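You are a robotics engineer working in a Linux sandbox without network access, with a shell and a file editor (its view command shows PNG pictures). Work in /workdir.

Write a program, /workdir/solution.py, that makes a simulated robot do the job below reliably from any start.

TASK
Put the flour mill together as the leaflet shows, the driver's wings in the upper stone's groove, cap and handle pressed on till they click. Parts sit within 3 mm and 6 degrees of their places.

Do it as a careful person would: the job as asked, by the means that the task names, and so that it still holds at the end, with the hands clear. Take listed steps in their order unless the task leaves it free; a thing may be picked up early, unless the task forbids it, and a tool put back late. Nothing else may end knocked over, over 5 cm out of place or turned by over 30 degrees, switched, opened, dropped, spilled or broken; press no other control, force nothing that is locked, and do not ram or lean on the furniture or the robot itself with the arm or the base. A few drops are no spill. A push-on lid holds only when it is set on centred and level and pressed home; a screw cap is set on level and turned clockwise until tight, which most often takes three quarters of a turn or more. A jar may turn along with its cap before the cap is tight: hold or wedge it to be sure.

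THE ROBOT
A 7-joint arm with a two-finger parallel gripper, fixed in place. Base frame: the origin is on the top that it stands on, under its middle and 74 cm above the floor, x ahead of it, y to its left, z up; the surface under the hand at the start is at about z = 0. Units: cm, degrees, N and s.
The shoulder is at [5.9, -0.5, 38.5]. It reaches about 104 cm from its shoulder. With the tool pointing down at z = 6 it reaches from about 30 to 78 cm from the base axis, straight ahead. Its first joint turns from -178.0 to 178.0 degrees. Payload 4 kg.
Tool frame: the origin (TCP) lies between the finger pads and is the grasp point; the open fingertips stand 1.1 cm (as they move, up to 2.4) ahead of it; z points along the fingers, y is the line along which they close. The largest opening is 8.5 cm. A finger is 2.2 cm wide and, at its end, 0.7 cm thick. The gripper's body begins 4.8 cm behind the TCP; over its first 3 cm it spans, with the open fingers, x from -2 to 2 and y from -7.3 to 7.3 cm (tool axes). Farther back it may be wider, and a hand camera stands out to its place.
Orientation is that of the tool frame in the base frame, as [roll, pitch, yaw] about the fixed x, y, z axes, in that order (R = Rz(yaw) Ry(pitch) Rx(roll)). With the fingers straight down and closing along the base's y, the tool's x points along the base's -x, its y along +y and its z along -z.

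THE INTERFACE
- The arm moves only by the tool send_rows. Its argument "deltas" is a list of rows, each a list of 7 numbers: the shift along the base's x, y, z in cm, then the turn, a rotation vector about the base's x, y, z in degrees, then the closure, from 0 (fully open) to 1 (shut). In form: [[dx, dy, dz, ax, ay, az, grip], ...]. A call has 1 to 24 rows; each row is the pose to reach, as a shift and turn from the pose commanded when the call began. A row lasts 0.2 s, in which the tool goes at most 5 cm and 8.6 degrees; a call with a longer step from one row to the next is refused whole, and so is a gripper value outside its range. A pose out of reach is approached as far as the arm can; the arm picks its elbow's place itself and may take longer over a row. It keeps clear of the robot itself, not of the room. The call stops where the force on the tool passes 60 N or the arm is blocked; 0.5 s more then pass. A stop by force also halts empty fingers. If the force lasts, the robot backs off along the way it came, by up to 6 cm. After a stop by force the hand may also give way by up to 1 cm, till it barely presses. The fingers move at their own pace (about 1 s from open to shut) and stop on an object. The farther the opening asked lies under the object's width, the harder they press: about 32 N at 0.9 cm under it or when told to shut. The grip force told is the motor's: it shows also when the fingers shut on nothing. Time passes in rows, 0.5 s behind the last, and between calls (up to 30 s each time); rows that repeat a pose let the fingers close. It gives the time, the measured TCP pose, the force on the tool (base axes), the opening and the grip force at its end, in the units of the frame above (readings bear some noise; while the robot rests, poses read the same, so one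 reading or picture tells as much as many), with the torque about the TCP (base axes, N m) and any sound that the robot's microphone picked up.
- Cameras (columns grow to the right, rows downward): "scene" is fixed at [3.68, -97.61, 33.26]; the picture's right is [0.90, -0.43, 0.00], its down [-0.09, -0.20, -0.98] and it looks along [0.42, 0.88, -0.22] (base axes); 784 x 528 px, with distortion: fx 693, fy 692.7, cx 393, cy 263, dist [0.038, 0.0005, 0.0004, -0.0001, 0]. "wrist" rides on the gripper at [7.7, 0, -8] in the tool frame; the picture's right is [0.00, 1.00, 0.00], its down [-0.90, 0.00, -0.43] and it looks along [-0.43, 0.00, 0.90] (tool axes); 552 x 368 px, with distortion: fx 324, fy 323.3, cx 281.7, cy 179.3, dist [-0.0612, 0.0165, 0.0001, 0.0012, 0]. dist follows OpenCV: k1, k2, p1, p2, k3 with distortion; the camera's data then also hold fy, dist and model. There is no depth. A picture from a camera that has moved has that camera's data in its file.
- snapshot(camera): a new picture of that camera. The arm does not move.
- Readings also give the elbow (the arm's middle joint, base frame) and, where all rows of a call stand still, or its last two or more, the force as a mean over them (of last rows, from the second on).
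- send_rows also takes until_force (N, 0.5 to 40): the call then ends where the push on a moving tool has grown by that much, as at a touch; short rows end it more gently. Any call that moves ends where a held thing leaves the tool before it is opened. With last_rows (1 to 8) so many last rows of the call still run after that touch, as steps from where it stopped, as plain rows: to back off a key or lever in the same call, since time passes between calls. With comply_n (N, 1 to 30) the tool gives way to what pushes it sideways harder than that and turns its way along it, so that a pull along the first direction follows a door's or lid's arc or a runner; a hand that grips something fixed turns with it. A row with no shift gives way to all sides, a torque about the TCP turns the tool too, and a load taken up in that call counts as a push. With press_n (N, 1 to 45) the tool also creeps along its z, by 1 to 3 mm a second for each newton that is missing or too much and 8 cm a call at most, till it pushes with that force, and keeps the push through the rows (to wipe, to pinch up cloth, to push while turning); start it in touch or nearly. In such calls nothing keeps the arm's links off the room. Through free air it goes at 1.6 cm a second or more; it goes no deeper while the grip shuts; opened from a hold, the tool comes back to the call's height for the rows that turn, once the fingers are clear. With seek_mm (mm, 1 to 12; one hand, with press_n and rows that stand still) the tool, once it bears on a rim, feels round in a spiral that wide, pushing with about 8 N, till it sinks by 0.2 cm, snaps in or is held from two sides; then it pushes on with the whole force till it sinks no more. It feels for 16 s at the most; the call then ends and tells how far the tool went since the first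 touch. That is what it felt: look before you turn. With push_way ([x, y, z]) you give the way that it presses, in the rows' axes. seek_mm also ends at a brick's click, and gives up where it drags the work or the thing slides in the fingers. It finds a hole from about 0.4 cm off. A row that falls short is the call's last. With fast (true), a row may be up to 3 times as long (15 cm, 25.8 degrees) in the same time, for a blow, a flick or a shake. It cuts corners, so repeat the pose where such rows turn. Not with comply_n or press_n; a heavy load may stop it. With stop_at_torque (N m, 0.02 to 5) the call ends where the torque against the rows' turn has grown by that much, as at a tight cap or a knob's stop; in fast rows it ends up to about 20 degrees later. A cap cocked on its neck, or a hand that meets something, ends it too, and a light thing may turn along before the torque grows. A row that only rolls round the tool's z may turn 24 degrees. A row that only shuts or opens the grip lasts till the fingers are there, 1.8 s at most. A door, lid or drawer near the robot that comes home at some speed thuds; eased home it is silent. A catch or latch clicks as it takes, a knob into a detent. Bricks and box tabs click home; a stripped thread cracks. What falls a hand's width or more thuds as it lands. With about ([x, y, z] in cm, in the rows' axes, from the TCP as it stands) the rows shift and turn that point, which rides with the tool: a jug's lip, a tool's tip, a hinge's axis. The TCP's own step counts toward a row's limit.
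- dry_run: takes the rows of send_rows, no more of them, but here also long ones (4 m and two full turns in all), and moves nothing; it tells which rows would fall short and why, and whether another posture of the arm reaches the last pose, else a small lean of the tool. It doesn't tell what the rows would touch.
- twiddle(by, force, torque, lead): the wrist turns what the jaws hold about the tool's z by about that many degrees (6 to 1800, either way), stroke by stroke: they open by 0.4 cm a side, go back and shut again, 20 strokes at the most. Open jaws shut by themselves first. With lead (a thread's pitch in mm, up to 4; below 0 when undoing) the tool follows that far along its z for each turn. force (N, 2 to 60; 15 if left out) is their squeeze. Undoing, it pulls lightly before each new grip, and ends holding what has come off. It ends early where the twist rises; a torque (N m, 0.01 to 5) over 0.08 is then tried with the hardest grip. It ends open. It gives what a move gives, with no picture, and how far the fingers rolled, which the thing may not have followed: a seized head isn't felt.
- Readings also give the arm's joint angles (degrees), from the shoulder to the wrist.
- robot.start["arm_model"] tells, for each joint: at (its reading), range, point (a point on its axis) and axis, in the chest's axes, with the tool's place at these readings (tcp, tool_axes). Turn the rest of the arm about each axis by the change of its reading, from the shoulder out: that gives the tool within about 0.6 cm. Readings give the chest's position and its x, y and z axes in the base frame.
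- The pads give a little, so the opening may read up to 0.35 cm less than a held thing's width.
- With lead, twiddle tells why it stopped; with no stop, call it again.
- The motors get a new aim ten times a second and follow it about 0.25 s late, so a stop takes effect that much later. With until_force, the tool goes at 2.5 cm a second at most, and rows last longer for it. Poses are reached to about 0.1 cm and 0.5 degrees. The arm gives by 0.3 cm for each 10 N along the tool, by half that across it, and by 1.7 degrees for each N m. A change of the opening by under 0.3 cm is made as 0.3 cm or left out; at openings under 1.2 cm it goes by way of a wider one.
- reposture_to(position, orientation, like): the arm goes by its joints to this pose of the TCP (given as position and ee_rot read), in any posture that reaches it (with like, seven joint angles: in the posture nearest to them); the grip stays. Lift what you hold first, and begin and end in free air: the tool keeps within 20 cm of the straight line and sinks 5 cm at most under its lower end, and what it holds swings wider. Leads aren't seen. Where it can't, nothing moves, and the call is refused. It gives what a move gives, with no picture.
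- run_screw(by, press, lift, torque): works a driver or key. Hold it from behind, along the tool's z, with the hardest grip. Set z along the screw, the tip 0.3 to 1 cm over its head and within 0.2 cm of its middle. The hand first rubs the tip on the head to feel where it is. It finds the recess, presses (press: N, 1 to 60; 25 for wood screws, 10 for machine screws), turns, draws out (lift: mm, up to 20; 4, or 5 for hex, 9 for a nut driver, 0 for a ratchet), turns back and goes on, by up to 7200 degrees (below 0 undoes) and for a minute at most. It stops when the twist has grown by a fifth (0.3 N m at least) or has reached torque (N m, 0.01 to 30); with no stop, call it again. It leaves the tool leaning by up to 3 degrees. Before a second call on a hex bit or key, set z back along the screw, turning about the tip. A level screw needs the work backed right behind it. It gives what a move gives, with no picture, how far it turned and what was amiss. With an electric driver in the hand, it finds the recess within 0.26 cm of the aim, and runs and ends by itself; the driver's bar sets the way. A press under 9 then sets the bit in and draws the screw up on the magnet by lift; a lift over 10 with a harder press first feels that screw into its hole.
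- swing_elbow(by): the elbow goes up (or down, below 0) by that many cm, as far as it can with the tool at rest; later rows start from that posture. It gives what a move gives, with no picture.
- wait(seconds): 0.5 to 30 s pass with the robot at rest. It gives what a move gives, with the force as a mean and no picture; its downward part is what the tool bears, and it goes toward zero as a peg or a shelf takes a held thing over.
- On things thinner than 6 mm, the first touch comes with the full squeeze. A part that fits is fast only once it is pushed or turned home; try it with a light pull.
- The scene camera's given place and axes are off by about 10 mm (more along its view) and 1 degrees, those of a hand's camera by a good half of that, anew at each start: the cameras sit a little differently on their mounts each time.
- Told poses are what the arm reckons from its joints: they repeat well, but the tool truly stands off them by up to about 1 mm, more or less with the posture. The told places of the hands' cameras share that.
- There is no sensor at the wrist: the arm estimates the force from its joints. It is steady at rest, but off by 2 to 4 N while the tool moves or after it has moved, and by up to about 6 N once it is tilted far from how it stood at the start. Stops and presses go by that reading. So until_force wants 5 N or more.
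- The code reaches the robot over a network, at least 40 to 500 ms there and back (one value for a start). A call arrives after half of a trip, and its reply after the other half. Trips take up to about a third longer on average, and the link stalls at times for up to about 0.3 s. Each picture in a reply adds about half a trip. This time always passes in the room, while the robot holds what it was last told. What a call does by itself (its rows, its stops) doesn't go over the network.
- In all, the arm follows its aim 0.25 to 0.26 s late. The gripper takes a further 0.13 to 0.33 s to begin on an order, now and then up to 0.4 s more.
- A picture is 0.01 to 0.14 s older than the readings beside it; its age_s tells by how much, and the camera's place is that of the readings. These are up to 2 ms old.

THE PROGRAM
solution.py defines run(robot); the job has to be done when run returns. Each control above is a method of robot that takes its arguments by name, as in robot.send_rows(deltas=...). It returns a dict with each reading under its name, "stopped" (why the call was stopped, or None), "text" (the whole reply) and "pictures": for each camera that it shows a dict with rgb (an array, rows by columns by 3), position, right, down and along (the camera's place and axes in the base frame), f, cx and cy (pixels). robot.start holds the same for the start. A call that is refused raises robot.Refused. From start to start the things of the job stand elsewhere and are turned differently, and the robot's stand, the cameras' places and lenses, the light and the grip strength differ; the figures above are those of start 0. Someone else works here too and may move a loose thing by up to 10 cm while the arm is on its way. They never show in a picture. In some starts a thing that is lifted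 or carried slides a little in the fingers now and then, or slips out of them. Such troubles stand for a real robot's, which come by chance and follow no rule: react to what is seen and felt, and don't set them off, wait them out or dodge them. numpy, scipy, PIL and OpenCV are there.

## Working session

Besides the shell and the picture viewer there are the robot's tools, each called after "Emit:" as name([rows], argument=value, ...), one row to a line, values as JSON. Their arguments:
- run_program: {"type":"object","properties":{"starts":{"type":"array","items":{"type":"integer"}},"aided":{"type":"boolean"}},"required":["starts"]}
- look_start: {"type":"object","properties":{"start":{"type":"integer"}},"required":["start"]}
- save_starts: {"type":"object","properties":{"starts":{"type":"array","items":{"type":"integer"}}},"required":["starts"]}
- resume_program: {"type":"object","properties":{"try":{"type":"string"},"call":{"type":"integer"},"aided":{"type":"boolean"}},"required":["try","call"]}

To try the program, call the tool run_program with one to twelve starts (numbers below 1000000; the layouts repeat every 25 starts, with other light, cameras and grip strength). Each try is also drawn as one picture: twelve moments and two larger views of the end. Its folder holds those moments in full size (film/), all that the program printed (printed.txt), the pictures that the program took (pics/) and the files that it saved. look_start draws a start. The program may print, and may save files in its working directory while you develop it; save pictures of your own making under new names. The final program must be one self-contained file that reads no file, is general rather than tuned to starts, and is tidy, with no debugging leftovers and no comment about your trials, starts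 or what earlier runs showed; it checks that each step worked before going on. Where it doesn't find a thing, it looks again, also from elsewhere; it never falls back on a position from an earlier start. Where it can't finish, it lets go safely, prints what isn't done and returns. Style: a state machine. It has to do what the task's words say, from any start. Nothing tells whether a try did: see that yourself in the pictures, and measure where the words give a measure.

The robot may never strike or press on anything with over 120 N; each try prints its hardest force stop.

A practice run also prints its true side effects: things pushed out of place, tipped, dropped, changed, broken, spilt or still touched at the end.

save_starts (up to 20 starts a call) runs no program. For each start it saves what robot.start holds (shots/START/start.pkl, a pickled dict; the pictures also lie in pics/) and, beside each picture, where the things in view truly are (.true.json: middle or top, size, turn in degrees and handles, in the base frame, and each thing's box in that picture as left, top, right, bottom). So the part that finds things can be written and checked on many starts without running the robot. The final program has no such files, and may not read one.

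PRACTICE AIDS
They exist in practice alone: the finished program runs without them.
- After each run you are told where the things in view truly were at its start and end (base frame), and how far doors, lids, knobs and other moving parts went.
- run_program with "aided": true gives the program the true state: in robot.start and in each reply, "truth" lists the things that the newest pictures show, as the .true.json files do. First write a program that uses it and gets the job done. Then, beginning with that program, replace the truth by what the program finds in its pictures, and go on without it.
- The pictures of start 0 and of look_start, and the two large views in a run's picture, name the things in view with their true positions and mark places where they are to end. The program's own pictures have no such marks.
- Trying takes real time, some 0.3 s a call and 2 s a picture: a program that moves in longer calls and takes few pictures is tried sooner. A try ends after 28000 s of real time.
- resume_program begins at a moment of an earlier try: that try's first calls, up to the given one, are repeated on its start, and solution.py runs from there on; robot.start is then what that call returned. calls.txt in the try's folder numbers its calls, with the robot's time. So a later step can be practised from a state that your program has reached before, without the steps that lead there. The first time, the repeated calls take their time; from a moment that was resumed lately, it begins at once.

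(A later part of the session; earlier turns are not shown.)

```bash
cd /workdir && cat src/g_find.py src/h_world.py
```

```text
# ----------------------------------------------------------------------------
# Finding things in pictures
# ----------------------------------------------------------------------------

PLAN = np.stack(np.meshgrid(np.arange(-40.0, 121), np.arange(-100.0, 101), indexing="ij"), -1)
SQUARES = PLAN.reshape(-1, 2)
STILL = np.zeros((1, 3))


def lattice(reach, step, axes=(X, Y)):
    """Shifts within a disc."""
    ticks = np.arange(-(reach // step), reach // step + 1) * step
    return np.array([a * axes[0] + b * axes[1] for a in ticks for b in ticks if math.hypot(a, b) <= reach + 1e-6])


def likeness(shape, at, views, moves=STILL, slack=0.0):
    """From 0 to 1, for each shift of the pose: how well the views bear out the shape's edges and colours."""
    total, count = np.zeros(len(moves)), 0.3
    for view in views:
        scale = view.scale(apply(at, shape.middle))
        points, ways, faces, contour = outline(shape, at, view, max(3.0, scale * shape.radius / 11))
        if len(points) < 6:
            continue
        pixels, normals = across(view, points, ways)
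        inward = view.pixels(points + 0.05 * unit(apply(at, shape.centres[faces]) - points)) - pixels
        inward = normals * np.sign((inward * normals).sum(1))[:, None]
        drift = view.pixels(points[:, None] + np.eye(3) * 0.5) - view.pixels(points[:, None] - np.eye(3) * 0.5)
        moved = pixels + np.tensordot(moves, drift, (1, 1))
        bearing = np.round(np.arctan2(normals[:, 1], normals[:, 0]) * BEARINGS / math.pi).astype(int) % BEARINGS
        blur = max(1.0, 0.6 * slack * scale)
        edge = np.maximum.reduce([view.read(view.edges, moved + inward * k, bearing)
                                  for k in np.linspace(-blur, blur, 3 if blur < 2.5 else 5)])
        stuff = shape.stuff[faces]
        deep = 1.6 + blur + 0.15 * scale * (shape.stuff[0] == COIL)
        colour = (view.read(view.materials, moved + inward * deep, stuff)
                  - view.read(view.materials, moved - inward * deep, stuff) * contour)
        weights = np.bincount(stuff)[stuff] ** -0.5
        shown = view.open_to(apply(at, shape.specks)).mean()
        total += shown * np.where(stuff == MIRROR, edge * 0.8, (edge + colour) / 2) @ weights / weights.sum()
        count += shown
    return total / count


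def stays(shape, at, views, reach, least):
    """Whether the views bear out a pose, and none beside it clearly better."""
    moves = np.r_[lattice(0.25, 0.2), lattice(reach, max(0.2, reach / 25))]
    scores = likeness(shape, at, views, moves)
    return scores[np.linalg.norm(moves, axis=1) < 0.3].max() >= max(least, scores.max() - 0.08)


def plan_map(stuff, heights, views):
    """For each square of the plan, how like a material it looks at its height."""
    points = np.c_[SQUARES, np.zeros(len(SQUARES)) + heights]
    total, count = np.zeros(len(points)), np.full(len(points), 0.2)
    for view in views:
        seen = view.open_to(points)
        total[seen] += view.read(view.materials, view.pixels(points[seen]), stuff)
        count[seen] += 1
    return (total / count).reshape(PLAN.shape[:2])


def table_top(views):
    """For each square of the plan, how far inside the table's edge it lies, as far as the views show."""
    wooden = cv2.morphologyEx((plan_map(TIMBER, 0, views) > 0.6).astype(np.uint8), cv2.MORPH_OPEN, np.ones((5, 5)))
    _, labels, sizes, _ = cv2.connectedComponentsWithStats(wooden)
    top = np.zeros_like(wooden)
    if len(sizes) > 1:
        largest = labels == 1 + sizes[1:, cv2.CC_STAT_AREA].argmax()
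        cv2.fillConvexPoly(top, cv2.convexHull(cv2.findNonZero(largest.astype(np.uint8))), 1)
    return cv2.distanceTransform(top, cv2.DIST_L2, 3)


def likely_spots(part, amount, allowed, count):
    """The places on the plan round which the amount of a part's material lies as it would round the part."""
    shape = part.shape
    size = math.ceil(shape.radius + 3)
    distance = np.hypot(*np.mgrid[-size:size + 1, -size:size + 1])
    radii = np.linalg.norm(apply(part.rests[0], shape.scatter(200))[:, :2], axis=1)
    body = np.exp(-(distance[..., None] - radii) ** 2).sum(-1) / np.maximum(distance, 1)
    around = distance <= size
    patch = cv2.filter2D(amount, -1, body / body.sum() - around / around.sum()) * allowed
    spots = []
    while len(spots) < count and patch.max() > 0.01:
        spots.append(SQUARES[patch.argmax()])
        patch[np.linalg.norm(PLAN - spots[-1], axis=2) < max(3.0, 0.7 * shape.radius)] = 0
    return spots


def clearest(views, shape, at, count):
    """The views that show the most of a shape, and largest."""
    points = apply(at, shape.specks)
    worth = [view.open_to(points).mean() ** 2 / np.linalg.norm(view.eye - points.mean(0)) for view in views]
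    return [views[k] for k in np.argsort(worth)[::-1][:count] if worth[k] > 0]


def search(part, rests, spots, views, floor, reach):
    """The best match for a part that lies in one of the rests near one of the spots: its likeness and pose."""
    shape = part.shape
    coarse = max(1.0, shape.radius / 7)
    moves = lattice(reach, 0.45 * coarse)
    guesses = []
    for spot in spots:
        site = shift(*spot, floor(np.array([spot]), 0.0)[0])
        near = clearest(views, shape, site @ rests[0], 4 if shape.radius < 15 else 7)
        for rest in rests:
            upright = abs(rest[2, 2]) > 0.99
            span = part.period if upright else 360
            for yaw in np.linspace(0, span, max(1, round(span / min(30, 70 * coarse / shape.radius))), False):
                at = site @ turn(z=yaw) @ rest
                scores = likeness(shape, at, near, moves, 0.3 * coarse)
                guesses.append((scores.max(), pose(moves[scores.argmax()]) @ at, near))
    fitted = [(settle(shape, at, near, 0.45 * coarse), near)
              for _, at, near in sorted(guesses, key=lambda guess: -guess[0])[:8] if near]
    return max(((merit(shape, at, near, floor), at) for at, near in fitted), key=lambda guess: guess[0],
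               default=(0.0, None))


def merit(shape, at, views, floor):
    """The likeness, less something for a pose that is unusual, or that floats or sinks into the floor."""
    points = apply(at, shape.cloud)
    sunk, floating = (floor(points, -0.4) - points[:, 2]).max(), (points[:, 2] - floor(points, 0.4)).min()
    amiss = min(max(sunk - 0.25, floating - 0.25, 0), 1) if shape.radius < 10 else 0
    return likeness(shape, at, views)[0] - 0.15 * amiss - 0.02 * (at[2, 2] < 0.7) - 0.02 * (at[2, 2] < -0.5)


def narrowing(doubt, view, point):
    """The spreads, in pixels, by which to draw in a pose that is in doubt by some cm."""
    widest = max(2.0, doubt * view.scale(point))
    return np.geomspace(widest, 1.0, 5 + int(widest))


def settle(shape, at, views, doubt):
    """Fits a thing that lies loose, and may be tipped over a board's edge."""
    tips = 10 if shape.radius < 10 else 0.3
    belief = leeway((2, 2, 0.5), (tips, tips, 15))
    return fit(shape, at, views, belief, narrowing(doubt, views[0], at[:3, 3]))[0]


def polish(shape, at, views, floor):
    """Tries the fit again from poses near by, and stands the thing level if that fits as well."""
    tip = min(15.0, 35 / shape.radius)
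    at = best_turn(shape, at, views, 12, shape.middle)
    steps = np.diag([0, 0, 0.4, tip, tip, 0])[2:5]
    steps = np.vstack([np.zeros(6), steps, -steps])
    tries = [settle(shape, nudged(at, step, apply(at, shape.middle)), views, 0.15) for step in steps]
    score, at = max(((merit(shape, at, views, floor), at) for at in tries), key=lambda guess: guess[0])
    if angle(at[:3, 2], Z) < tip:
        level = nudged(at, np.r_[0, 0, 0, rotvec(swing(at[:3, 2], Z))], apply(at, shape.middle))
        level = fit(shape, level, views, leeway((1, 1, 0.15), (0.02, 0.02, 10)), (2, 1.5, 1, 1))[0]
        under = floor(apply(level, shape.cloud), 0.0)
        if merit(shape, level, views, floor) > score - (0.04 if under.mean() > 0.6 * under.max() or not under.any() else 0):
            at = level
    return score, at


def groove_darkness(at, views):
    """How much darker the runner stone looks in its groove than beside it."""
    radii, sides = np.r_[np.linspace(2.1, 4.8, 15), np.linspace(-4.8, -2.1, 15)], np.linspace(-0.75, 0.75, 16)
    points = apply(at, [[(x, y, STONE) for y in sides] for x in radii])
    signs, total = np.where(np.abs(sides) > 0.46, 1 / 6, -1 / 10), 0.0
    for view in views:
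        seen = view.open_to(points.reshape(-1, 3)).reshape(points.shape[:2]).all(1)
        total += (np.log(sample(view.tones, view.pixels(points))[..., 0] + 8) @ signs)[seen].sum()
    return total / (len(radii) * len(views))


def best_turn(shape, at, views, span, about=STILL[0]):
    """The pose, turned about its own axis by up to span degrees to where it matches best."""
    def match(yaw):
        turned = nudged(at, np.r_[0, 0, 0, at[:3, 2] * yaw], apply(at, about))
        score = groove_darkness(turned, views) if shape.stuff[0] == SANDSTONE else likeness(shape, turned, views)[0]
        return score - 0.015 * abs(yaw) / span, turned

    return max(map(match, np.linspace(-span, span, 13)), key=lambda guess: guess[0])[1]


def find_held(part, at, grip, views):
    """The likeness and pose of a part that was at a pose between the pads, and may have slid down or swung."""
    shape, tool, pinched = part.shape, views[-1].tool, apply(at, grip.centre)
    hub = grip.centre - grip.tool[:3, 1] * (grip.centre @ grip.tool[:3, 1])
    moves, guesses = lattice(0.36, 0.12, (tool[:3, 0], tool[:3, 2])), []
    slender = 0.25 if shape.stuff[0] == MIRROR else 1.0
    lever = np.cross(apply(at, shape.cloud.mean(0)) - pinched, -Z) @ tool[:3, 1]
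    for drop, swung in product(np.arange(0, 2.6, 0.3), range(6 if abs(lever) > 0.8 else 1)):
        tipped = tool[:3, 1] * np.sign(lever) * swung * min(6.0, 20 / shape.radius)
        guess = nudged(at, np.r_[-way_up(tool) * drop, tipped], pinched)
        scores = likeness(shape, guess, views, moves, 0.08) - 0.2 * np.linalg.norm(moves, axis=1)
        odd = 0.01 * swung + 0.04
        guesses.append((scores.max() - odd, odd, 0.1, pose(moves[scores.argmax()]) @ guess))
    tries = []
    for _, odd, doubt, guess in [(0, 0, 0.05, at)] + sorted(guesses, key=lambda guess: -guess[0])[:4]:
        belief = leeway((doubt, 0.04, doubt), slender, tool)
        guess = fit(shape, guess, views, belief, narrowing(0.15, views[-1], pinched), hub)[0]
        if part.period:
            guess = fit(shape, best_turn(shape, guess, views, 6, hub), views, belief, (2, 1.5, 1, 1), hub)[0]
        tries.append((likeness(shape, guess, views)[0] - odd, guess))
    return max(tries, key=lambda guess: guess[0])


# ----------------------------------------------------------------------------
# What is known to be where, and how much room that leaves the hand
# ----------------------------------------------------------------------------

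class World:
    def __init__(self):
        self.shapes = {name: part.shape for name, part in PARTS.items()}
        self.shapes.update(stand=ROBOT_STAND, socket=SOCKET, peg=PEG)
        self.at = {"stand": np.eye(4)}
        self.boards = []
        self.table = np.zeros(PLAN.shape[:2])
        self.unseen_below = 27.0
        self.pile = DECK
        self.wall = (X, math.inf)

    def things(self, *without):
        return [(self.shapes[name], at) for name, at in self.at.items() if name not in without]

    def cloud(self, *without):
        return np.vstack([apply(at, shape.cloud) for shape, at in self.things(*without)])

    def floor(self, points, margin=0.0):
        """The height of the table or board under each point."""
        height = np.zeros(len(points))
        for board in self.boards:
            local = (points[:, :2] - board[:2, 3]) @ board[:2, :2]
            height[(np.abs(local) < np.array([14, 15]) + margin).all(1)] = BOARD
        return height

    def ledge(self, points, margin=0.0):
        """The height of the floor, or of the mill, on which a loose thing would lie at each point."""
        height = self.floor(points, margin)
        if "housing" in self.at:
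            local = (points[:, :2] - self.at["housing"][:2, 3]) @ self.at["housing"][:2, :2]
            height[(np.abs(local + (0, 1.25)) < np.array([8.5, 8.25]) + margin).all(1)] = DECK
            height[np.linalg.norm(local, axis=1) < 5 + margin] = self.pile
        return height

    def ground_of(self, name):
        """The heights on which a thing may lie, as a function like ledge."""
        return self.ledge if self.shapes[name].radius < 10 else lambda points, margin: np.zeros(len(points))

    def height_over_floor(self, points):
        return (points[:, 2] - np.maximum(self.floor(points, 0.4), self.unseen_below)).min()

    def free_plan(self, *without):
        """For each square of the plan, how far it is from the things."""
        free = np.ones(PLAN.shape[:2], np.uint8)
        for shape, at in self.things(*without):
            squares = np.round(apply(at, shape.corners)[:, 1::-1] - PLAN[0, 0, ::-1]).astype(np.int32)
            cv2.fillConvexPoly(free, cv2.convexHull(squares), 0)
        return cv2.distanceTransform(free, cv2.DIST_L2, 3)

    def gap(self, frame, boxes, cloud):
        """How near boxes that ride with a frame come to the floor or to a cloud of points."""
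        corners, (facing, wall) = apply(frame, corners_of(boxes)), self.wall
        return min(cloud_gap(frame, boxes, cloud), self.height_over_floor(corners), wall - (corners @ facing).max())

    def room(self, tool, opening, cloud, held=None):
        """The least gap that the hand, and a thing held at a pose in the tool's frame, leave."""
        gaps = [self.gap(tool, finger_boxes(opening), cloud), self.gap(tool, BODY_BOXES, cloud) - 0.2]
        if held:
            shape, in_hand = held
            gaps.append(self.gap(tool @ in_hand, np.array([[shape.corners.min(0), shape.corners.max(0)]]), cloud))
        return min(gaps)
```

```bash
cd /workdir && cat src/i_plan.py src/j_arm.py src/k_eyes.py
```

```text
# ----------------------------------------------------------------------------
# Planning grips, viewpoints and routes
# ----------------------------------------------------------------------------

Grip = namedtuple("Grip", "cost tool width centre")
Hold = namedtuple("Hold", "cost at tool opening")
NO_HOLD = Hold(math.inf, None, None, None)
REGRIP = 7.0


@lru_cache(None)
def grips_of(part):
    """The ways to hold a part. Each tool pose is in the part's frame."""
    grips = []
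    for frame, width, cost, tilts, depths in part.pinches:
        for tilt, side in product(tilts, (0, 180)):
            for depth, shallow in depths:
                tool = frame @ turn(y=tilt) @ turn(z=side) @ DOWN @ shift(z=depth - fingertip(width))
                hand = np.r_[finger_boxes(width + 0.6), BODY_BOXES]
                if cloud_gap(tool, hand, part.shape.cloud) > 0.02:
                    grips.append(Grip(cost + shallow, tool, width, frame[:3, 3]))
    return grips


def effort(tool):
    tilt = angle(tool[:3, 2], -Z)
    return math.inf if tilt > 72 else strain(tool) + (tilt / 40) ** 2


def way_up(tool):
    """Upward, in the plane of the pads."""
    return unit(Z - tool[:3, 1] * tool[2, 1])


def best_hold(world, part, grip, poses, cloud, rise):
    """The best way to use a grip on a part at one of several poses, coming and going from above."""
    best = NO_HOLD
    for cost, k in sorted((effort(at @ grip.tool), k) for k, at in enumerate(poses)):
        if cost >= best.cost:
            break
        at, tool = poses[k], poses[k] @ grip.tool
        above = [pose(way_up(tool) * height) @ tool for height in np.arange(0, rise + 2, 2.0)]
        shut = world.room(tool, grip.width, cloud)
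        if shut < 0.05 or abs(tool[2, 1]) > 0.7 or math.isinf(strain(above[-1])):
            continue
        around = np.vstack([cloud, apply(at, part.shape.cloud)])
        for slack in (2.0, 1.3, 0.8):
            opening, gap = min(grip.width + slack, FULL_OPENING), shut
            for stage in above:
                gap = min(gap, world.room(stage, opening, around)) if gap >= 0.05 else gap
            total = cost + (max(0.6 - gap, 0) / 0.28) ** 2
            if gap >= 0.05 and total < best.cost:
                best = Hold(total, at, tool, opening)
            if gap >= 0.6:
                break
    return best


class Site:
    """A place where a part lies or is to be put. Its holds are worked out as they are asked for."""

    def __init__(self, world, part, at, cloud, rise=5.0):
        self.world, self.part, self.at, self.rise = world, part, at, rise
        self.cloud = cloud[np.linalg.norm(cloud - at[:3, 3], axis=1) < 48]
        self.poses = [at @ same for same in part.turns]
        self.holds = {}
        self.least = np.array([min(effort(p @ grip.tool) for p in self.poses) for grip in grips_of(part)])

    def hold(self, k):
        if k not in self.holds:
            self.holds[k] = best_hold(self.world, self.part, grips_of(self.part)[k], self.poses, self.cloud, self.rise)
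        return self.holds[k]


def best_move(source, target, shunned=(), limit=math.inf):
    """The cheapest grip that serves at both sites: its cost, the grip and the two holds."""
    grips = grips_of(source.part)
    extra = np.array([grip.cost + sum(2.0 * (angle(grip.tool[:3, 2], old.tool[:3, 2]) < 15
                                             and angle(grip.tool[:3, 0], old.tool[:3, 0]) < 15) for old in shunned)
                      for grip in grips])
    least = source.least + target.least + extra
    best = (limit, None, None, None)
    for k in np.argsort(least):
        if least[k] >= best[0]:
            break
        if source.hold(k).cost + target.least[k] + extra[k] < best[0]:
            total = source.hold(k).cost + target.hold(k).cost + extra[k]
            if total < best[0]:
                best = (total, grips[k], source.hold(k), target.hold(k))
    return best


def parking_place(world, name, near):
    """A clear, flat place within easy reach."""
    size = PARTS[name].shape.radius + 1.5
    level = world.floor(SQUARES, size) == world.floor(SQUARES, -size)
    free = np.minimum(world.free_plan(name), world.table).ravel()
    worth = (np.minimum(free, size + 8) - 0.4 * np.abs(np.linalg.norm(SQUARES - SHOULDER_AT[:2], axis=1) - 48)
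             - 0.15 * np.linalg.norm(SQUARES - near[:2], axis=1) - 99 * (free < size) - 99 * ~level)
    spot = SQUARES[worth.argmax()]
    return shift(*spot, world.floor(spot[None])[0])


def plan_move(world, name, seat, rise, shunned):
    """The next move of a part toward its seat, by way of a regrip if need be: grip, holds, and if it parks."""
    part, cloud = PARTS[name], world.cloud(name)
    source, target = Site(world, part, world.at[name], cloud), Site(world, part, seat, cloud, rise)
    cost, *move = best_move(source, target, shunned)
    parks = False
    if cost > REGRIP + 4:
        place = parking_place(world, name, source.at[:3, 3])
        steady = [rest for rest in part.rests[:3] if rest[2, 2] > -0.5 and (name != "spindle" or rest[2, 2] < 0.5)]
        stops = [Site(world, part, place @ turn(z=yaw) @ rest, cloud) for rest in steady
                 for yaw in range(0, 360 if rest[2, 2] < 0.5 else part.period or 1, 45)]
        onward = np.array([best_move(stop, target)[0] + REGRIP for stop in stops])
        for k in np.flatnonzero(np.isinf(onward)):
            onward[k] = min([best_move(stops[k], stops[j])[0] + REGRIP + onward[j] for j in np.argsort(onward)[:2]])
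        for k in np.argsort(onward):
            if onward[k] < cost:
                first, *option = best_move(source, stops[k], shunned, cost - onward[k])
                if option[0] is not None:
                    cost, move, parks = first + onward[k], option, True
    return None if math.isinf(cost) else (*move, parks)


def viewpoints(mount, target, distance, slant, others, spin):
    """Tool poses that aim the camera at a target, best first: at ease, at the slant, and unlike the other eyes."""
    options = []
    for lean, out, roll in product(range(-45, 46, 15), range(-60, 46, 15), range(-135, 136, 15)):
        if math.hypot(lean, out) <= 62:
            tool = turn(z=heading(target - SHOULDER_AT)) @ turn(lean, out) @ turn(z=roll) @ DOWN
            camera = tool @ mount
            tool[:3, 3] = target - camera[:3, 3] - camera[:3, 2] * distance
            alike = sum(max(0.0, 1 - angle(camera[:3, 2], target - eye) / 42) for eye in others)
            cost = (strain(tool) + ((angle(camera[:3, 2], -Z) - slant) / 15) ** 2 + 5 * alike
                    + abs(roll - spin) / 250 + (math.hypot(lean, out) / 30) ** 2)
            if cost < 12:
                options.append((cost, tool))
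    return sorted(options, key=lambda option: option[0])


def leg(a, b, bulge=0.0, pace=1.5):
    """Poses from one stance to another, starting and ending gently."""
    span = b - a
    length = math.hypot(math.radians(span[0]) * max(a[1], b[1]), abs(span[1]) + 2 * abs(bulge), span[2])
    turning = np.linalg.norm(span[3:5]) + abs(span[5]) + abs(span[0])
    count = math.ceil(1.6 * max(length / pace, turning / min(7.0, 4 * pace)))
    shares = (1 - np.cos(np.arange(1, count + 1) * math.pi / max(count, 1))) / 2
    return [within_reach(from_stance(a + span * s + np.array([0, bulge * math.sin(math.pi * s), 0, 0, 0, 0])))
            for s in shares]


def route(world, a, b, opening, cloud, held):
    """The lowest clear way between two stances: up, over and down, as (from, to, bulge) legs. None if there is none."""
    def clear(poses, need):
        return all(passable(tool) and world.room(tool, opening, cloud, held) >= need(tool)
                   for tool in poses[::4] + poses[2::4] + poses[1::2])

    first, last = within_reach(from_stance(a)), within_reach(from_stance(b))
    gaps = [min(world.room(tool, opening, cloud, held) - 0.15, 0.8) for tool in (first, last)]

    def in_passing(tool):
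        return min(2.0, *(gap + 0.25 * np.linalg.norm(tool[:3, 3] - end[:3, 3]) for gap, end in zip(gaps, (first, last))))

    if clear(leg(a, b), in_passing):
        return [(a, b, 0.0)]
    for height in np.arange(min(a[2], b[2]) + 3, 58, 3.0):
        up, over = a.copy(), b.copy()
        up[2], over[2] = max(a[2], height), max(b[2], height)
        for bulge in (0.0, 7.0, -7.0):
            if (clear(leg(up, over, bulge), in_passing) and clear(leg(a, up), lambda tool: gaps[0])
                    and clear(leg(over, b), lambda tool: gaps[1])):
                return [(a, up, 0.0), (up, over, bulge), (over, b, 0.0)]
    return None


# ----------------------------------------------------------------------------
# The arm
# ----------------------------------------------------------------------------

def camera_pose(picture):
    return pose(picture["position"], Rotation.from_matrix(
        np.c_[picture["right"], picture["down"], picture["along"]]).as_matrix())


class Arm:
    """Moves the robot. It keeps the latest readings, and the aim: the pose last commanded."""

    def __init__(self, robot):
        self.robot = robot
        self.clicks = 0
        self.note(robot.start)
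        self.aim = self.tool
        self.closure = 0.0
        self.told_mount = inverse(self.tool) @ camera_pose(robot.start["pictures"]["wrist"])

    def note(self, reply):
        self.tool = pose(reply["position"], Rotation.from_euler("xyz", reply["ee_rot"], degrees=True).as_matrix())
        self.opening = reply["grip_width"]
        self.force = np.array(reply["contact_force"], float)
        self.joints = reply["joint angles"]
        self.elbow = np.array(reply["elbow"], float)
        self.stopped = reply.get("stopped")
        self.clicks += any(line.startswith("heard") and ("snap" in line or "click" in line)
                           for line in reply.get("text", "").splitlines())

    def stance(self):
        now = stance(self.aim)
        now[5] += 360 * round((self.joints[6] - now[5]) / 360)
        return now

    def follow(self, poses, **stops):
        """Goes through the poses, a row each. False if something stopped it."""
        rows = []
        for before, after in zip([self.aim] + poses, poses):
            step = change(before, after)
            count = math.ceil(max(np.linalg.norm(step[:3]) / 4.8, np.linalg.norm(step[3:]) / 8.2, 1))
            rows += [between(before, after, (k + 1) / count) for k in range(count)]
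        for first in range(0, len(rows), 24):
            origin, batch = self.aim, rows[first:first + 24]
            self.note(self.robot.send_rows(deltas=[[*map(float, change(origin, row)), self.closure] for row in batch],
                                           **stops))
            self.aim = batch[-1]
            if self.stopped and "on the row's line" in self.stopped:
                passed = [between(a, b, k / 8) for a, b in zip([origin] + batch, batch) for k in range(9)]
                self.aim = min(passed, key=lambda aim: apart(aim, self.tool))
            elif self.stopped or "press_n" in stops or "comply_n" in stops:
                self.aim = self.tool
            elif apart(self.aim, self.tool) > 2.0:
                self.aim, self.stopped = self.tool, "it fell short"
            if self.stopped:
                return False
        return True

    def line(self, goal, pace=1.5, **stops):
        """Goes straight to a pose, by pace cm a row."""
        step = change(self.aim, goal)
        count = math.ceil(max(np.linalg.norm(step[:3]) / pace, np.linalg.norm(step[3:]) / (4 * max(pace, 0.3)), 1))
        return self.follow([between(self.aim, goal, (k + 1) / count) for k in range(count)], **stops)

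    def move_by(self, offset, pace=1.5, **stops):
        return self.line(within_reach(pose(offset) @ self.aim), pace, **stops)

    def lift_elbow(self):
        """The elbow drifts aside as the arm moves about; this brings it back on top."""
        joints = joints_for(self.aim)
        sunk = 0.0 if joints is None else SHOULDER_AT[2] + UPPER_ARM * math.cos(math.radians(joints[1])) - self.elbow[2]
        if sunk > 1.5:
            with suppress(self.robot.Refused):
                self.note(self.robot.swing_elbow(by=float(sunk)))

    def open_to(self, opening):
        self.closure = float(np.clip(1 - opening / FULL_OPENING, 0, 1))
        self.follow([self.aim] * 3)

    def picture(self):
        """A picture from the hand, at rest in free air, where the aim can be set right by the readings."""
        self.note(self.robot.wait(seconds=0.5))
        picture = self.robot.snapshot(camera="wrist")["pictures"]["wrist"]
        self.tool = camera_pose(picture) @ inverse(self.told_mount)
        self.aim = between(self.aim, self.tool, 0.5 if apart(self.aim, self.tool) < 0.3 else 1.0)
        return picture


# ----------------------------------------------------------------------------
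# Moving about and looking
# ----------------------------------------------------------------------------

FOUND = 0.36
PLAINEST_FIRST = ("hopper", "bed stone", "runner stone", "bar", "driver", "cap", "drawer", "hoop", "crank", "spring",
                  "handle")


class Setback(Exception):
    """A step did not go as planned."""


class Scout:
    """Takes the hand from place to place, and keeps the world up to date with what its camera sees."""

    def __init__(self, robot):
        self.arm = Arm(robot)
        self.world = World()
        self.mount = self.arm.told_mount
        self.table = np.zeros(4)
        self.held = None
        self.in_hand = None
        self.passed_over = ()

    def load(self):
        return (PARTS[self.held].shape, self.in_hand) if self.held else None

    def way_to(self, goal):
        return route(self.world, self.arm.stance(), stance(goal), round(self.arm.opening, 1),
                     self.world.cloud(self.held), self.load())

    def go(self, goal, pace=4.5):
        """Goes through free air to a pose."""
        legs = self.way_to(goal)
        if legs is None:
            raise Setback("no clear way")
        dbg("go", stance(goal), "over", legs[0][1][2], len(legs))  #dbg
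        for a, b, bulge in legs:
            if np.abs(b - a).max() > 0.02 and not self.arm.follow(leg(a, b, bulge, pace)):
                raise Setback("stopped on the way: " + self.arm.stopped)
        self.arm.lift_elbow()

    def snap(self):
        view = View(self.arm.picture(), self.arm.tool, self.mount, self.table)
        view.hand = (hand_shape(self.arm.opening), self.arm.tool)
        view.screens = [view.hand]
        return view

    def screened(self, views, *without):
        for view in views:
            view.screens = [view.hand] + self.world.things(self.held, *without)
            if self.held and self.held not in without:
                view.screens.append((PARTS[self.held].shape, view.tool @ self.in_hand))
        return views

    def look(self, target, distance, slant, count, name=None, eyes=()):
        """Pictures of a place from several sides; if a part is named, with little in front of it."""
        views, eyes, cloud = [], list(eyes), self.world.cloud()
        specks = apply(self.world.at[name], self.world.shapes[name].specks) if name else np.array([target])
        for _ in range(count):
            choices = []
            for cost, tool in viewpoints(self.mount, np.asarray(target), distance, slant, eyes, self.arm.stance()[5]):
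                if len(choices) == 25:
                    break
                if self.world.room(tool, FULL_OPENING, cloud) > 2.0:
                    eye, covered = (tool @ self.mount)[:3, 3], np.zeros(len(specks), bool)
                    for shape, at in self.world.things(name):
                        covered |= hidden(shape, apply(inverse(at), eye), apply(inverse(at), specks))
                    choices.append((cost + 5 * covered.mean(), tool))
            choices.sort(key=lambda choice: choice[0])
            goal = next((tool for _, tool in choices[:6] if self.way_to(tool)), None)
            if goal is None:
                return views + (self.look(target, distance + 6, slant, count - len(views), name, eyes)
                                if distance < 70 else [])
            self.go(goal)
            views.append(self.snap())
            eyes.append(views[-1].eye)
        return views

    def seek(self, name, views, region=True):
        """Searches the views for a thing, in a region of the plan. Gives its likeness and pose."""
        part, world = PARTS[name], self.world
        shape, floor = part.shape, world.ground_of(name)
        free = world.free_plan(name, "peg", *self.passed_over) > 1.0
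        if name == "board":
            free &= world.floor(SQUARES).reshape(free.shape) == 0
        amount = plan_map(shape.stuff[0], floor(SQUARES, 0.0) + min(shape.middle[2], 0.7 * shape.radius),
                          self.screened(views, name))
        spots = likely_spots(part, amount * free, free & (world.table > 2) & region, 3 if shape.radius > 10 else 4)
        score, at = search(part, part.rests, spots, views, floor, max(3.0, 0.45 * shape.radius))
        dbg("seek", name, score, err(name, at))  #dbg
        return score, at

    def survey(self, aside):
        """Looks round, turned aside by some degrees; learns how the camera sits, and notes where things are."""
        world = self.world = World()
        self.arm.open_to(FULL_OPENING)
        self.arm.move_by(Z * max(38 - self.arm.tool[2, 3], 0), 4)
        views = []
        for bearing, radius, out in ((45, 42, -10), (35, 54, -28), (0, 54, -28), (-35, 54, -28), (-45, 42, -10),
                                     (0, 40, -5)):
            self.go(from_stance([bearing + aside, radius, 47, 0, out, 0]))
            views.append(self.snap())
        self.table = table_colour(views)
        for view in views:
            view.table = self.table
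        world.table = table_top(views)
        for name in ("leaflet", "housing"):
            score, at = self.seek(name, views)
            if score > FOUND - 0.08:
                world.at[name] = at
        if "housing" not in world.at:
            raise Setback("the housing is not to be seen")
        world.unseen_below = 17.5 if "leaflet" in world.at else 27.0
        views += self.calibrate(views)
        self.find_boards(views)
        for board in world.boards:
            eyes = []
            for x, y in ((-7, -7), (7, -7), (7, 7), (-7, 7)):
                views += self.look(apply(board, (x, y, BOARD)), 40, 18, 1, eyes=eyes[-1:])
                eyes.append(views[-1].eye)
        world.table = table_top(self.screened(views))
        facing = world.at["housing"][:3, 0]
        world.wall = facing, (SQUARES[world.table.ravel() > 0] @ facing[:2]).max()
        dbg("wall", world.wall[1] - world.at["housing"][:3, 3] @ facing)  #dbg
        if "leaflet" in world.at:
            world.at["leaflet"] = self.seek("leaflet", views)[1]
        self.find_boards(views)
        self.find_socket(views)
        for name in 2 * PLAINEST_FIRST:
            if name not in world.at:
                score, at = self.seek(name, views)
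                if score > FOUND:
                    world.at[name] = at
        world.unseen_below = 0.0

    def calibrate(self, older):
        """Learns the camera's true place on the hand from close views of the housing, from all round."""
        world, part = self.world, PARTS["housing"]
        views, centre = [], apply(world.at["housing"], (0, -1.25, DECK))
        for distance, slant in ((30, 5), (25, 30), (23, 20), (28, 35), (22, 15), (25, 30), (34, 25)):
            views += self.look(centre, distance, slant, 1, eyes=[view.eye for view in views])
        _, at = search(part, part.rests, [centre[:2]], self.screened(views, "housing"), world.floor, 2.5)
        self.mount, (world.at["housing"],) = calibrate([(part.shape, at)], views, self.mount,
                                                       np.geomspace(10, 1, 20))
        for view in older + views:
            view.mounted(self.mount)
        dbg("mount", change(self.arm.told_mount, self.mount), likeness(part.shape, world.at["housing"], views), err("housing", world.at["housing"]))  #dbg
        return views

    def find_boards(self, views):
        self.world.boards = []
        for _ in range(2):
            score, at = self.seek("board", views)
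            if score > FOUND - 0.08:
                self.world.boards.append(settle(PARTS["board"].shape, at, views, 0.5))

    def find_socket(self, views):
        """Finds the corner of a board at which the spindle stands in its socket."""
        shape, moves, guesses = PARTS["spindle"].shape + SOCKET + PEG, lattice(2.4, 0.3), []
        for board, yaw in product(self.world.boards, (0, 90, 180, 270)):
            at = board @ turn(z=yaw) @ SOCKET_AT
            near = clearest(self.screened(views), shape, at, 5)
            scores = likeness(shape, at, near, moves, 0.2)
            guesses.append((scores.max(), pose(moves[scores.argmax()]) @ at))
        score, at = max(guesses, key=lambda guess: guess[0], default=(0, None))
        dbg("socket", np.array([g[0] for g in guesses]), err("spindle", at))  #dbg
        if score > 0.25:
            self.world.at.update(socket=at, peg=at, spindle=at)

    def measure(self, name):
        """Looks closely at a loose part where it is thought to be. False if it is not there."""
        part, world = PARTS[name], self.world
        centre = apply(world.at[name], part.shape.middle)
        if name == "spindle" and world.at[name][2, 2] > 0.9:
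            views = self.screened(self.look(centre + 3 * Z, 22, 45, 3, name), name)
            at = max((fit(part.shape, world.at[name] @ turn(z=yaw), views, leeway((0.15, 0.15, 0.1), (2, 2, 20)),
                          about=np.zeros(3))[0] for yaw in (0, 22, 45, 67)),
                     key=lambda at: likeness(part.shape, at, views)[0])
            score = likeness(part.shape, at, views)[0]
        else:
            views = self.screened(self.look(centre, 16 + 1.2 * part.shape.radius, 28, 3, name), name)
            floor = world.ground_of(name)
            score, at = search(part, part.rests, [centre[:2]], views, floor, 2.0) if views else (0.0, None)
            if at is not None:
                score, at = polish(part.shape, at, views, floor)
        dbg("measure", name, score, err(name, at)); show(f"measure {name}", views, part.shape, at)  #dbg
        if score > FOUND:
            world.at[name] = at
        return score > FOUND

    def find(self, name):
        """Looks for a part that is not where it was thought to be: round about there, then all over the table."""
        world = self.world
        last = world.at.pop(name, None)
        grid = SQUARES[(SQUARES % 28 == 0).all(1) & (world.table.ravel() > 0)]
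        grid = grid[np.abs(np.linalg.norm(grid - SHOULDER_AT[:2], axis=1) - 60) < 42]
        rounds = [(sorted(grid, key=heading), 1, world.table > -1)]
        if last is not None:
            rounds.insert(0, ([last[:2, 3]], 3, np.linalg.norm(PLAN - last[:2, 3], axis=2) < 20))
        for places, count, region in rounds:
            views = [view for x, y in places for view in self.look((x, y, 2.0), 38, 20, count)]
            for _ in range(3):
                score, at = self.seek(name, views, region)
                if score < FOUND - 0.1:
                    break
                world.at[name] = at
                if self.measure(name):
                    return True
                region = region & (np.linalg.norm(PLAN - apply(at, PARTS[name].shape.middle)[:2], axis=2) > 4)
                del world.at[name]
        return False
```

```bash
cd /workdir && sed -n 1,290p src/n_job.py
```

```text
# ----------------------------------------------------------------------------
# The job, as a state machine
# ----------------------------------------------------------------------------

# seat: the part's pose in the mill's frame. entry: how far from the seat it first meets anything.
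# guide: the part that it has to line up with there. bed: the part that it lines up with in the end.
# short: how far from the seat the fingers take it. snug: within that of the seat, a touch means that it is on.
# finish: the state that brings it home once it is let go. way: the side from which it comes.
Step = namedtuple("Step", "name seat entry guide bed short snug finish way", defaults=(0.0, 0.35, "check", Z))
SPINDLE_FOOT = 4.0
SPINDLE_TIP = SPINDLE_FOOT + SPINDLE_LENGTH


def threaded(name, height, guide, bed, **more):
    return Step(name, shift(z=height), SPINDLE_TIP - height, guide, bed, **more)


STEPS = [
    Step("bed stone", shift(z=DECK), BUSH_TOP - DECK, "housing", "housing"),
    Step("runner stone", shift(z=DECK + STONE), 0.0, "housing", "housing"),
    Step("spindle", shift(z=SPINDLE_FOOT), DECK + 2 * STONE - SPINDLE_FOOT, "housing", "housing"),
    threaded("driver", 9.8, "spindle", "runner stone"),
    threaded("spring", 12.2, "spindle", "driver"),
    threaded("hoop", DECK, "housing", "runner stone", short=2.2, snug=4.7, finish="rock"),
    threaded("hopper", 11.0, "hoop", "hoop"),
    threaded("bar", 14.9, "spindle", "hopper"),
    threaded("crank", 16.6, "spindle", "bar"),
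    threaded("cap", 18.2, "spindle", "spindle", snug=0.8, finish="click"),
    Step("handle", shift(PIN_AT, 0, 17.4), PIN_TOP - 0.8, "crank", "crank", snug=0.8, finish="click"),
    Step("drawer", shift(0, FRONT, SILL), 7.8, "housing", "housing", short=2.9, snug=3.5, finish="shut", way=-Y),
]
HOVER, SLIDE, TOUCH = 1.3, 2.0, 7.0
MOST_SETBACKS, MOST_PECKS, MOST_PUSHES, MOST_NUDGES = 6, 20, 24, 3


class Job(Scout):
    """Each state is a method that does one thing, checks it, and names the next state."""

    def __init__(self, robot):
        super().__init__(robot)
        self.step, self.done = STEPS[0], []
        self.setbacks, self.nudges, self.shunned = 0, Counter(), []
        self.clicks_before, self.mill_in_doubt = 0, False
        self.grip = self.source = self.target = None
        self.parking = False
        self.turned, self.drop = np.eye(4), 0.0

    @property
    def next_look(self):
        return "inspect" if self.step.name in self.done else "check"

    @property
    def clicked(self):
        return self.arm.clicks > self.clicks_before

    @property
    def entry(self):
        return 0.0 if self.parking else self.step.entry

    @property
    def way(self):
        return Z if self.parking else self.world.at["housing"][:3, :3] @ self.step.way

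    def run(self, state="start"):
        while state != "end":
            dbg("==", state, self.step.name); checkpoint(self, state)  #dbg
            try:
                state = getattr(self, state)()
            except (Setback, self.arm.robot.Refused) as setback:
                dbg("!! setback", state, setback)  #dbg
                self.setbacks += 1
                state = "recover" if self.setbacks <= MOST_SETBACKS else "give_up"

    def mill_frame(self, name):
        """The mill's frame as a seated part has it: moved to that part's axis at its top, and turned with it."""
        housing, part = self.world.at["housing"], PARTS[name]
        local = inverse(housing) @ self.world.at[name]
        top = apply(local, (0, 0, part.shape.corners[:, 2].max()))
        return housing @ shift(*top[:2]) @ turn(z=wrap(heading(local[:3, 0]), part.period) if part.period else 0)

    def track(self, height):
        """The pose of the part on its way down, at a height over its seat."""
        if self.parking:
            return raised(self.target.at, height)
        step = self.step
        high = step.entry - 1.9
        low = max(high - 1.5, 0.3 * high)
        share = np.interp(height, (low, high), (0, 1)) if high > 0 else 1
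        frame = between(self.mill_frame(step.bed), self.mill_frame(step.guide), share)
        return pose(self.way * height + Z * min(height / 10, 0.2) * (1 - self.way[2])) @ frame @ step.seat @ self.turned

    def height(self):
        """How far the held part is over its seat."""
        return (self.arm.tool @ self.in_hand - self.track(0))[:3, 3] @ self.way

    def on_mill(self, at):
        """Whether a part at this pose is over the place where it belongs."""
        seat = self.world.at["housing"] @ self.step.seat
        return np.linalg.norm(at[:2, 3] - seat[:2, 3]) < 2.5 and at[2, 3] > seat[2, 3] - 1.5

    def holding(self):
        return abs(self.arm.opening - self.grip.width) < max(0.25, 0.15 * self.grip.width)

    def must_hold(self):
        if not self.holding():
            raise Setback("it is not in the fingers")

    def start(self):
        self.survey(20 * (self.setbacks % 3) - 60 * (self.setbacks % 3 == 2))
        return "locate"

    def locate(self):
        if len(self.done) >= LIMIT: return "end"  #dbg
        self.passed_over = ("housing", *self.done)
        if self.mill_in_doubt:
            self.find_mill()
        if len(self.done) == len(STEPS):
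            return "inspect"
        self.step = STEPS[len(self.done)]
        if not (self.step.name in self.world.at and self.measure(self.step.name) or self.find(self.step.name)):
            raise Setback("it is not to be seen")
        return "plan"

    def move_mill(self, to):
        """Notes a new pose of the housing. What is on it goes along."""
        move = to @ inverse(self.world.at["housing"])
        for name in ("housing", *self.done):
            self.world.at[name] = move @ self.world.at[name]

    def find_mill(self):
        before = self.world.at["housing"]
        found = self.measure("housing") or self.find("housing")
        now, self.world.at["housing"] = self.world.at.get("housing"), before
        if not found:
            raise Setback("the mill is not to be seen")
        self.move_mill(now)
        self.mill_in_doubt = False

    def see_mill(self, views):
        """Makes sure that the mill still stands where it stood, give or take a little."""
        shape, views = PARTS["housing"].shape, self.screened(views, "housing")
        belief = leeway((0.1, 0.1, 0.01), (0.01, 0.01, 0.3))
        at = fit(shape, self.world.at["housing"], views, belief, (3, 2, 1.5, 1, 1))[0]
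        dbg("mill", likeness(shape, at, views), err("housing", at))  #dbg
        if likeness(shape, at, views)[0] < FOUND - 0.1:
            self.find_mill()
        else:
            self.move_mill(at)

    def plan(self):
        step, self.parking = self.step, False
        self.drop = 0.0 if self.on_mill(self.world.at[step.name]) else step.short
        goal = pose(self.way * self.drop) @ self.world.at["housing"] @ step.seat
        move = plan_move(self.world, step.name, goal, step.entry * self.way[2] + HOVER, self.shunned)
        if move is None:
            raise Setback("no grip will do")
        self.grip, self.source, self.target, self.parking = move
        self.turned, self.drop = (np.eye(4), 0.0) if self.parking else (inverse(goal) @ self.target.at, self.drop)
        dbg("plan", self.grip.cost, self.grip.tool[:3, 3], self.source.cost, stance(self.source.tool), self.source.opening, self.target.cost, stance(self.target.tool), self.target.opening, self.parking)  #dbg
        return "pick"

    def grasp(self, above):
        """Comes down on the part from a height, if it is still where it was seen, and closes the fingers on it."""
        name, arm, grip = self.step.name, self.arm, self.grip
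        shape, at, up = PARTS[name].shape, self.source.at, way_up(self.source.tool)
        self.go(within_reach(pose(up * above) @ self.source.tool))
        arm.open_to(self.source.opening)
        views = self.screened([self.snap()], name)
        at = fit(shape, at, views, leeway((0.1, 0.1, 0.04), (0.3, 0.3, 1)), (3, 2, 1.5, 1, 1))[0]
        dbg("before pick", likeness(shape, at, views), change(self.source.at, at)); show("pick", views, shape, at)  #dbg
        if name not in self.done and not stays(shape, at, views, 2.0, 0.22):
            raise Setback("it has moved")
        tool = at @ grip.tool
        if not (arm.line(pose(up * 3) @ tool, 1.0, until_force=12) and arm.line(tool, 0.3, until_force=9)):
            if apart(arm.tool, tool) > 0.45:
                self.shunned.append(grip)
                raise Setback("the fingers met something")
        arm.open_to(0)
        off = apply(inverse(arm.tool), tool[:3, 3])
        dbg("gripped", arm.opening, grip.width, off)  #dbg
        if not self.holding():
            self.shunned.append(grip)
            raise Setback("the fingers did not close on it")
        self.held, self.in_hand = name, shift(off[0], 0, off[2]) @ inverse(grip.tool)

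    def pick(self):
        at = self.source.at
        clear = self.entry + HOVER + SLIDE - (at[2, 3] - self.track(0)[2, 3]) if self.on_mill(at) else 0.0
        self.grasp(max(5.0, clear))
        self.clicks_before = self.arm.clicks
        self.arm.move_by(way_up(self.source.tool) * max(6.0, clear), 0.6)
        self.must_hold()
        return "carry"

    def see_held(self, earlier=()):
        """Finds how the part sits between the pads, from a new picture and earlier ones. Gives the picture."""
        part, view = PARTS[self.held], self.snap()
        self.must_hold()
        views = [each.taken_from(view.tool) for each in earlier] + self.screened([view], self.held)
        score, at = find_held(part, view.tool @ self.in_hand, self.grip, views)
        dbg("held", score, change(view.tool @ self.in_hand @ pose(self.grip.centre), at @ pose(self.grip.centre)), err(self.held, at)); show("held", views[-1:], part.shape, at)  #dbg
        self.in_hand = inverse(view.tool) @ at
        return view

    def see_guide(self, views):
        """Sets the place of the guide right, by the pictures that also show the held part."""
        name, world = self.step.guide, self.world
        shape, before = PARTS[name].shape, world.at[name]
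        if name == "spindle":
            self.see_spindle(views, 0.3)
        else:
            belief = leeway((0.08, 0.08, 0.02), (0.05, 0.05, 0.3))
            world.at[name] = fit(shape, before, self.screened(views, name), belief, (3, 2, 1.5, 1, 1))[0]
        dbg("guide", likeness(shape, world.at[name], views), change(before @ shift(z=shape.corners[:, 2].max()), world.at[name] @ shift(z=shape.corners[:, 2].max())), err(name, world.at[name])); show("guide", views[-1:], shape, world.at[name])  #dbg

    def see_spindle(self, views, lean):
        """Finds how the seated spindle leans and is turned."""
        shape, at = PARTS["spindle"].shape, self.world.at["spindle"]
        views, belief = self.screened(views, "spindle"), leeway((0.02, 0.02, 0.03), (lean, lean, 3 * lean))
        starts = [nudged(at, np.r_[0, 0, 0, step]) for step in lattice(1.5 * lean, 1.0)]
        fits = [fit(shape, start, views, belief, (3, 2, 1.5, 1, 1), STILL[0], at)[0] for start in starts]
        self.world.at["spindle"] = max(fits, key=lambda at: likeness(shape, at, views)[0])

    def carry(self):
        self.go(within_reach(raised(self.track(self.entry + HOVER), SLIDE) @ inverse(self.in_hand)), 3.0)
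        return "align"

    def align(self):
        views = [self.see_held()]
        if not (self.done or self.parking or self.setbacks or stays(PARTS["housing"].shape, self.world.at["housing"],
                                                   self.screened(views, "housing"), 10.0, 0.15)):
            return "put_back"
        for _ in range(3):
            self.arm.line(self.track(self.entry + HOVER) @ inverse(self.in_hand), 0.5)
            before = self.in_hand
            views = [views[-1], self.see_held(views[-1:])]
            if apart(before, self.in_hand) < 0.3:
                break
        if not self.parking:
            self.see_guide(views)
        self.arm.line(self.track(self.entry + 0.7) @ inverse(self.in_hand), 0.3, until_force=TOUCH)
        return "insert"

    def descend(self, down_to, aside):
        """Lowers the held part along its track, a little aside of it, till it touches. False if it did."""
        start = self.height()
        heights = np.linspace(start, down_to, 2 + int(abs(start - down_to) / 0.14))[1:]
        fading = np.clip((heights + 1) / start, 0, 1) if start > 1 else np.ones(len(heights))
        poses = [nudged(self.track(height), aside * share) for height, share in zip(heights, fading)]
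        free = self.arm.follow([at @ inverse(self.in_hand) for at in poses], until_force=TOUCH)
        dbg("  descend", free, self.height(), aside, self.arm.force, self.arm.clicks)  #dbg
        self.must_hold()
        return free

    def rub(self):
        """Slides and turns the caught part to and fro under a light push, so that it can drop in."""
        at, phases = self.track(self.height() - 0.15), np.linspace(0, 2 * math.pi, 72)
        across = self.mill_frame(self.step.bed)[:3, 1]
        self.arm.follow([nudged(at, np.r_[across * 0.18 * math.sin(phase), Z * 2.5 * math.sin(6 * phase)])
                         @ inverse(self.in_hand) for phase in phases], until_force=15)

    def insert(self):
        """Lowers the part to its seat. Where it catches, lifts it a hair and tries again beside that place."""
        aside, pecks, caught, snug = np.zeros(6), 0, math.inf, 0.35 if self.parking else self.step.snug
        for _ in range(MOST_PECKS):
            if self.descend(self.drop or -1.0, aside) and not self.drop:
                self.see_held()
                if self.height() < -0.7 and not self.parking:
                    raise Setback("it finds nothing to rest on")
            if self.height() < max(snug, self.drop + 0.2):
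                return "release"
            if self.height() < caught - 0.4:
                pecks = 0
            if pecks % 8 == 0:
                self.see_held()
                if self.height() < snug or self.parking:
                    return "release"
            caught, pecks = self.height(), pecks + 1
            if self.held == "driver" and caught < 1.1 and pecks % 2:
                aside = np.zeros(6)
                self.rub()
                continue
            spread = (0.12 if caught > self.entry - 0.5 or self.held == "spindle" else 0.06) * math.sqrt(pecks)
            aside = np.r_[apply(swing(Z, self.way) @ turn(z=137.5 * pecks), (spread, 0, 0)),
                          Z * (0, 1, -1)[pecks % 3] * min(pecks / 2, 5) * max(self.way[2], 0.2)]
            self.arm.move_by(self.way * 0.35, 0.35)
            self.arm.line(nudged(self.track(caught + 0.35), aside) @ inverse(self.in_hand), 0.3)
        raise Setback("it does not go in")
```

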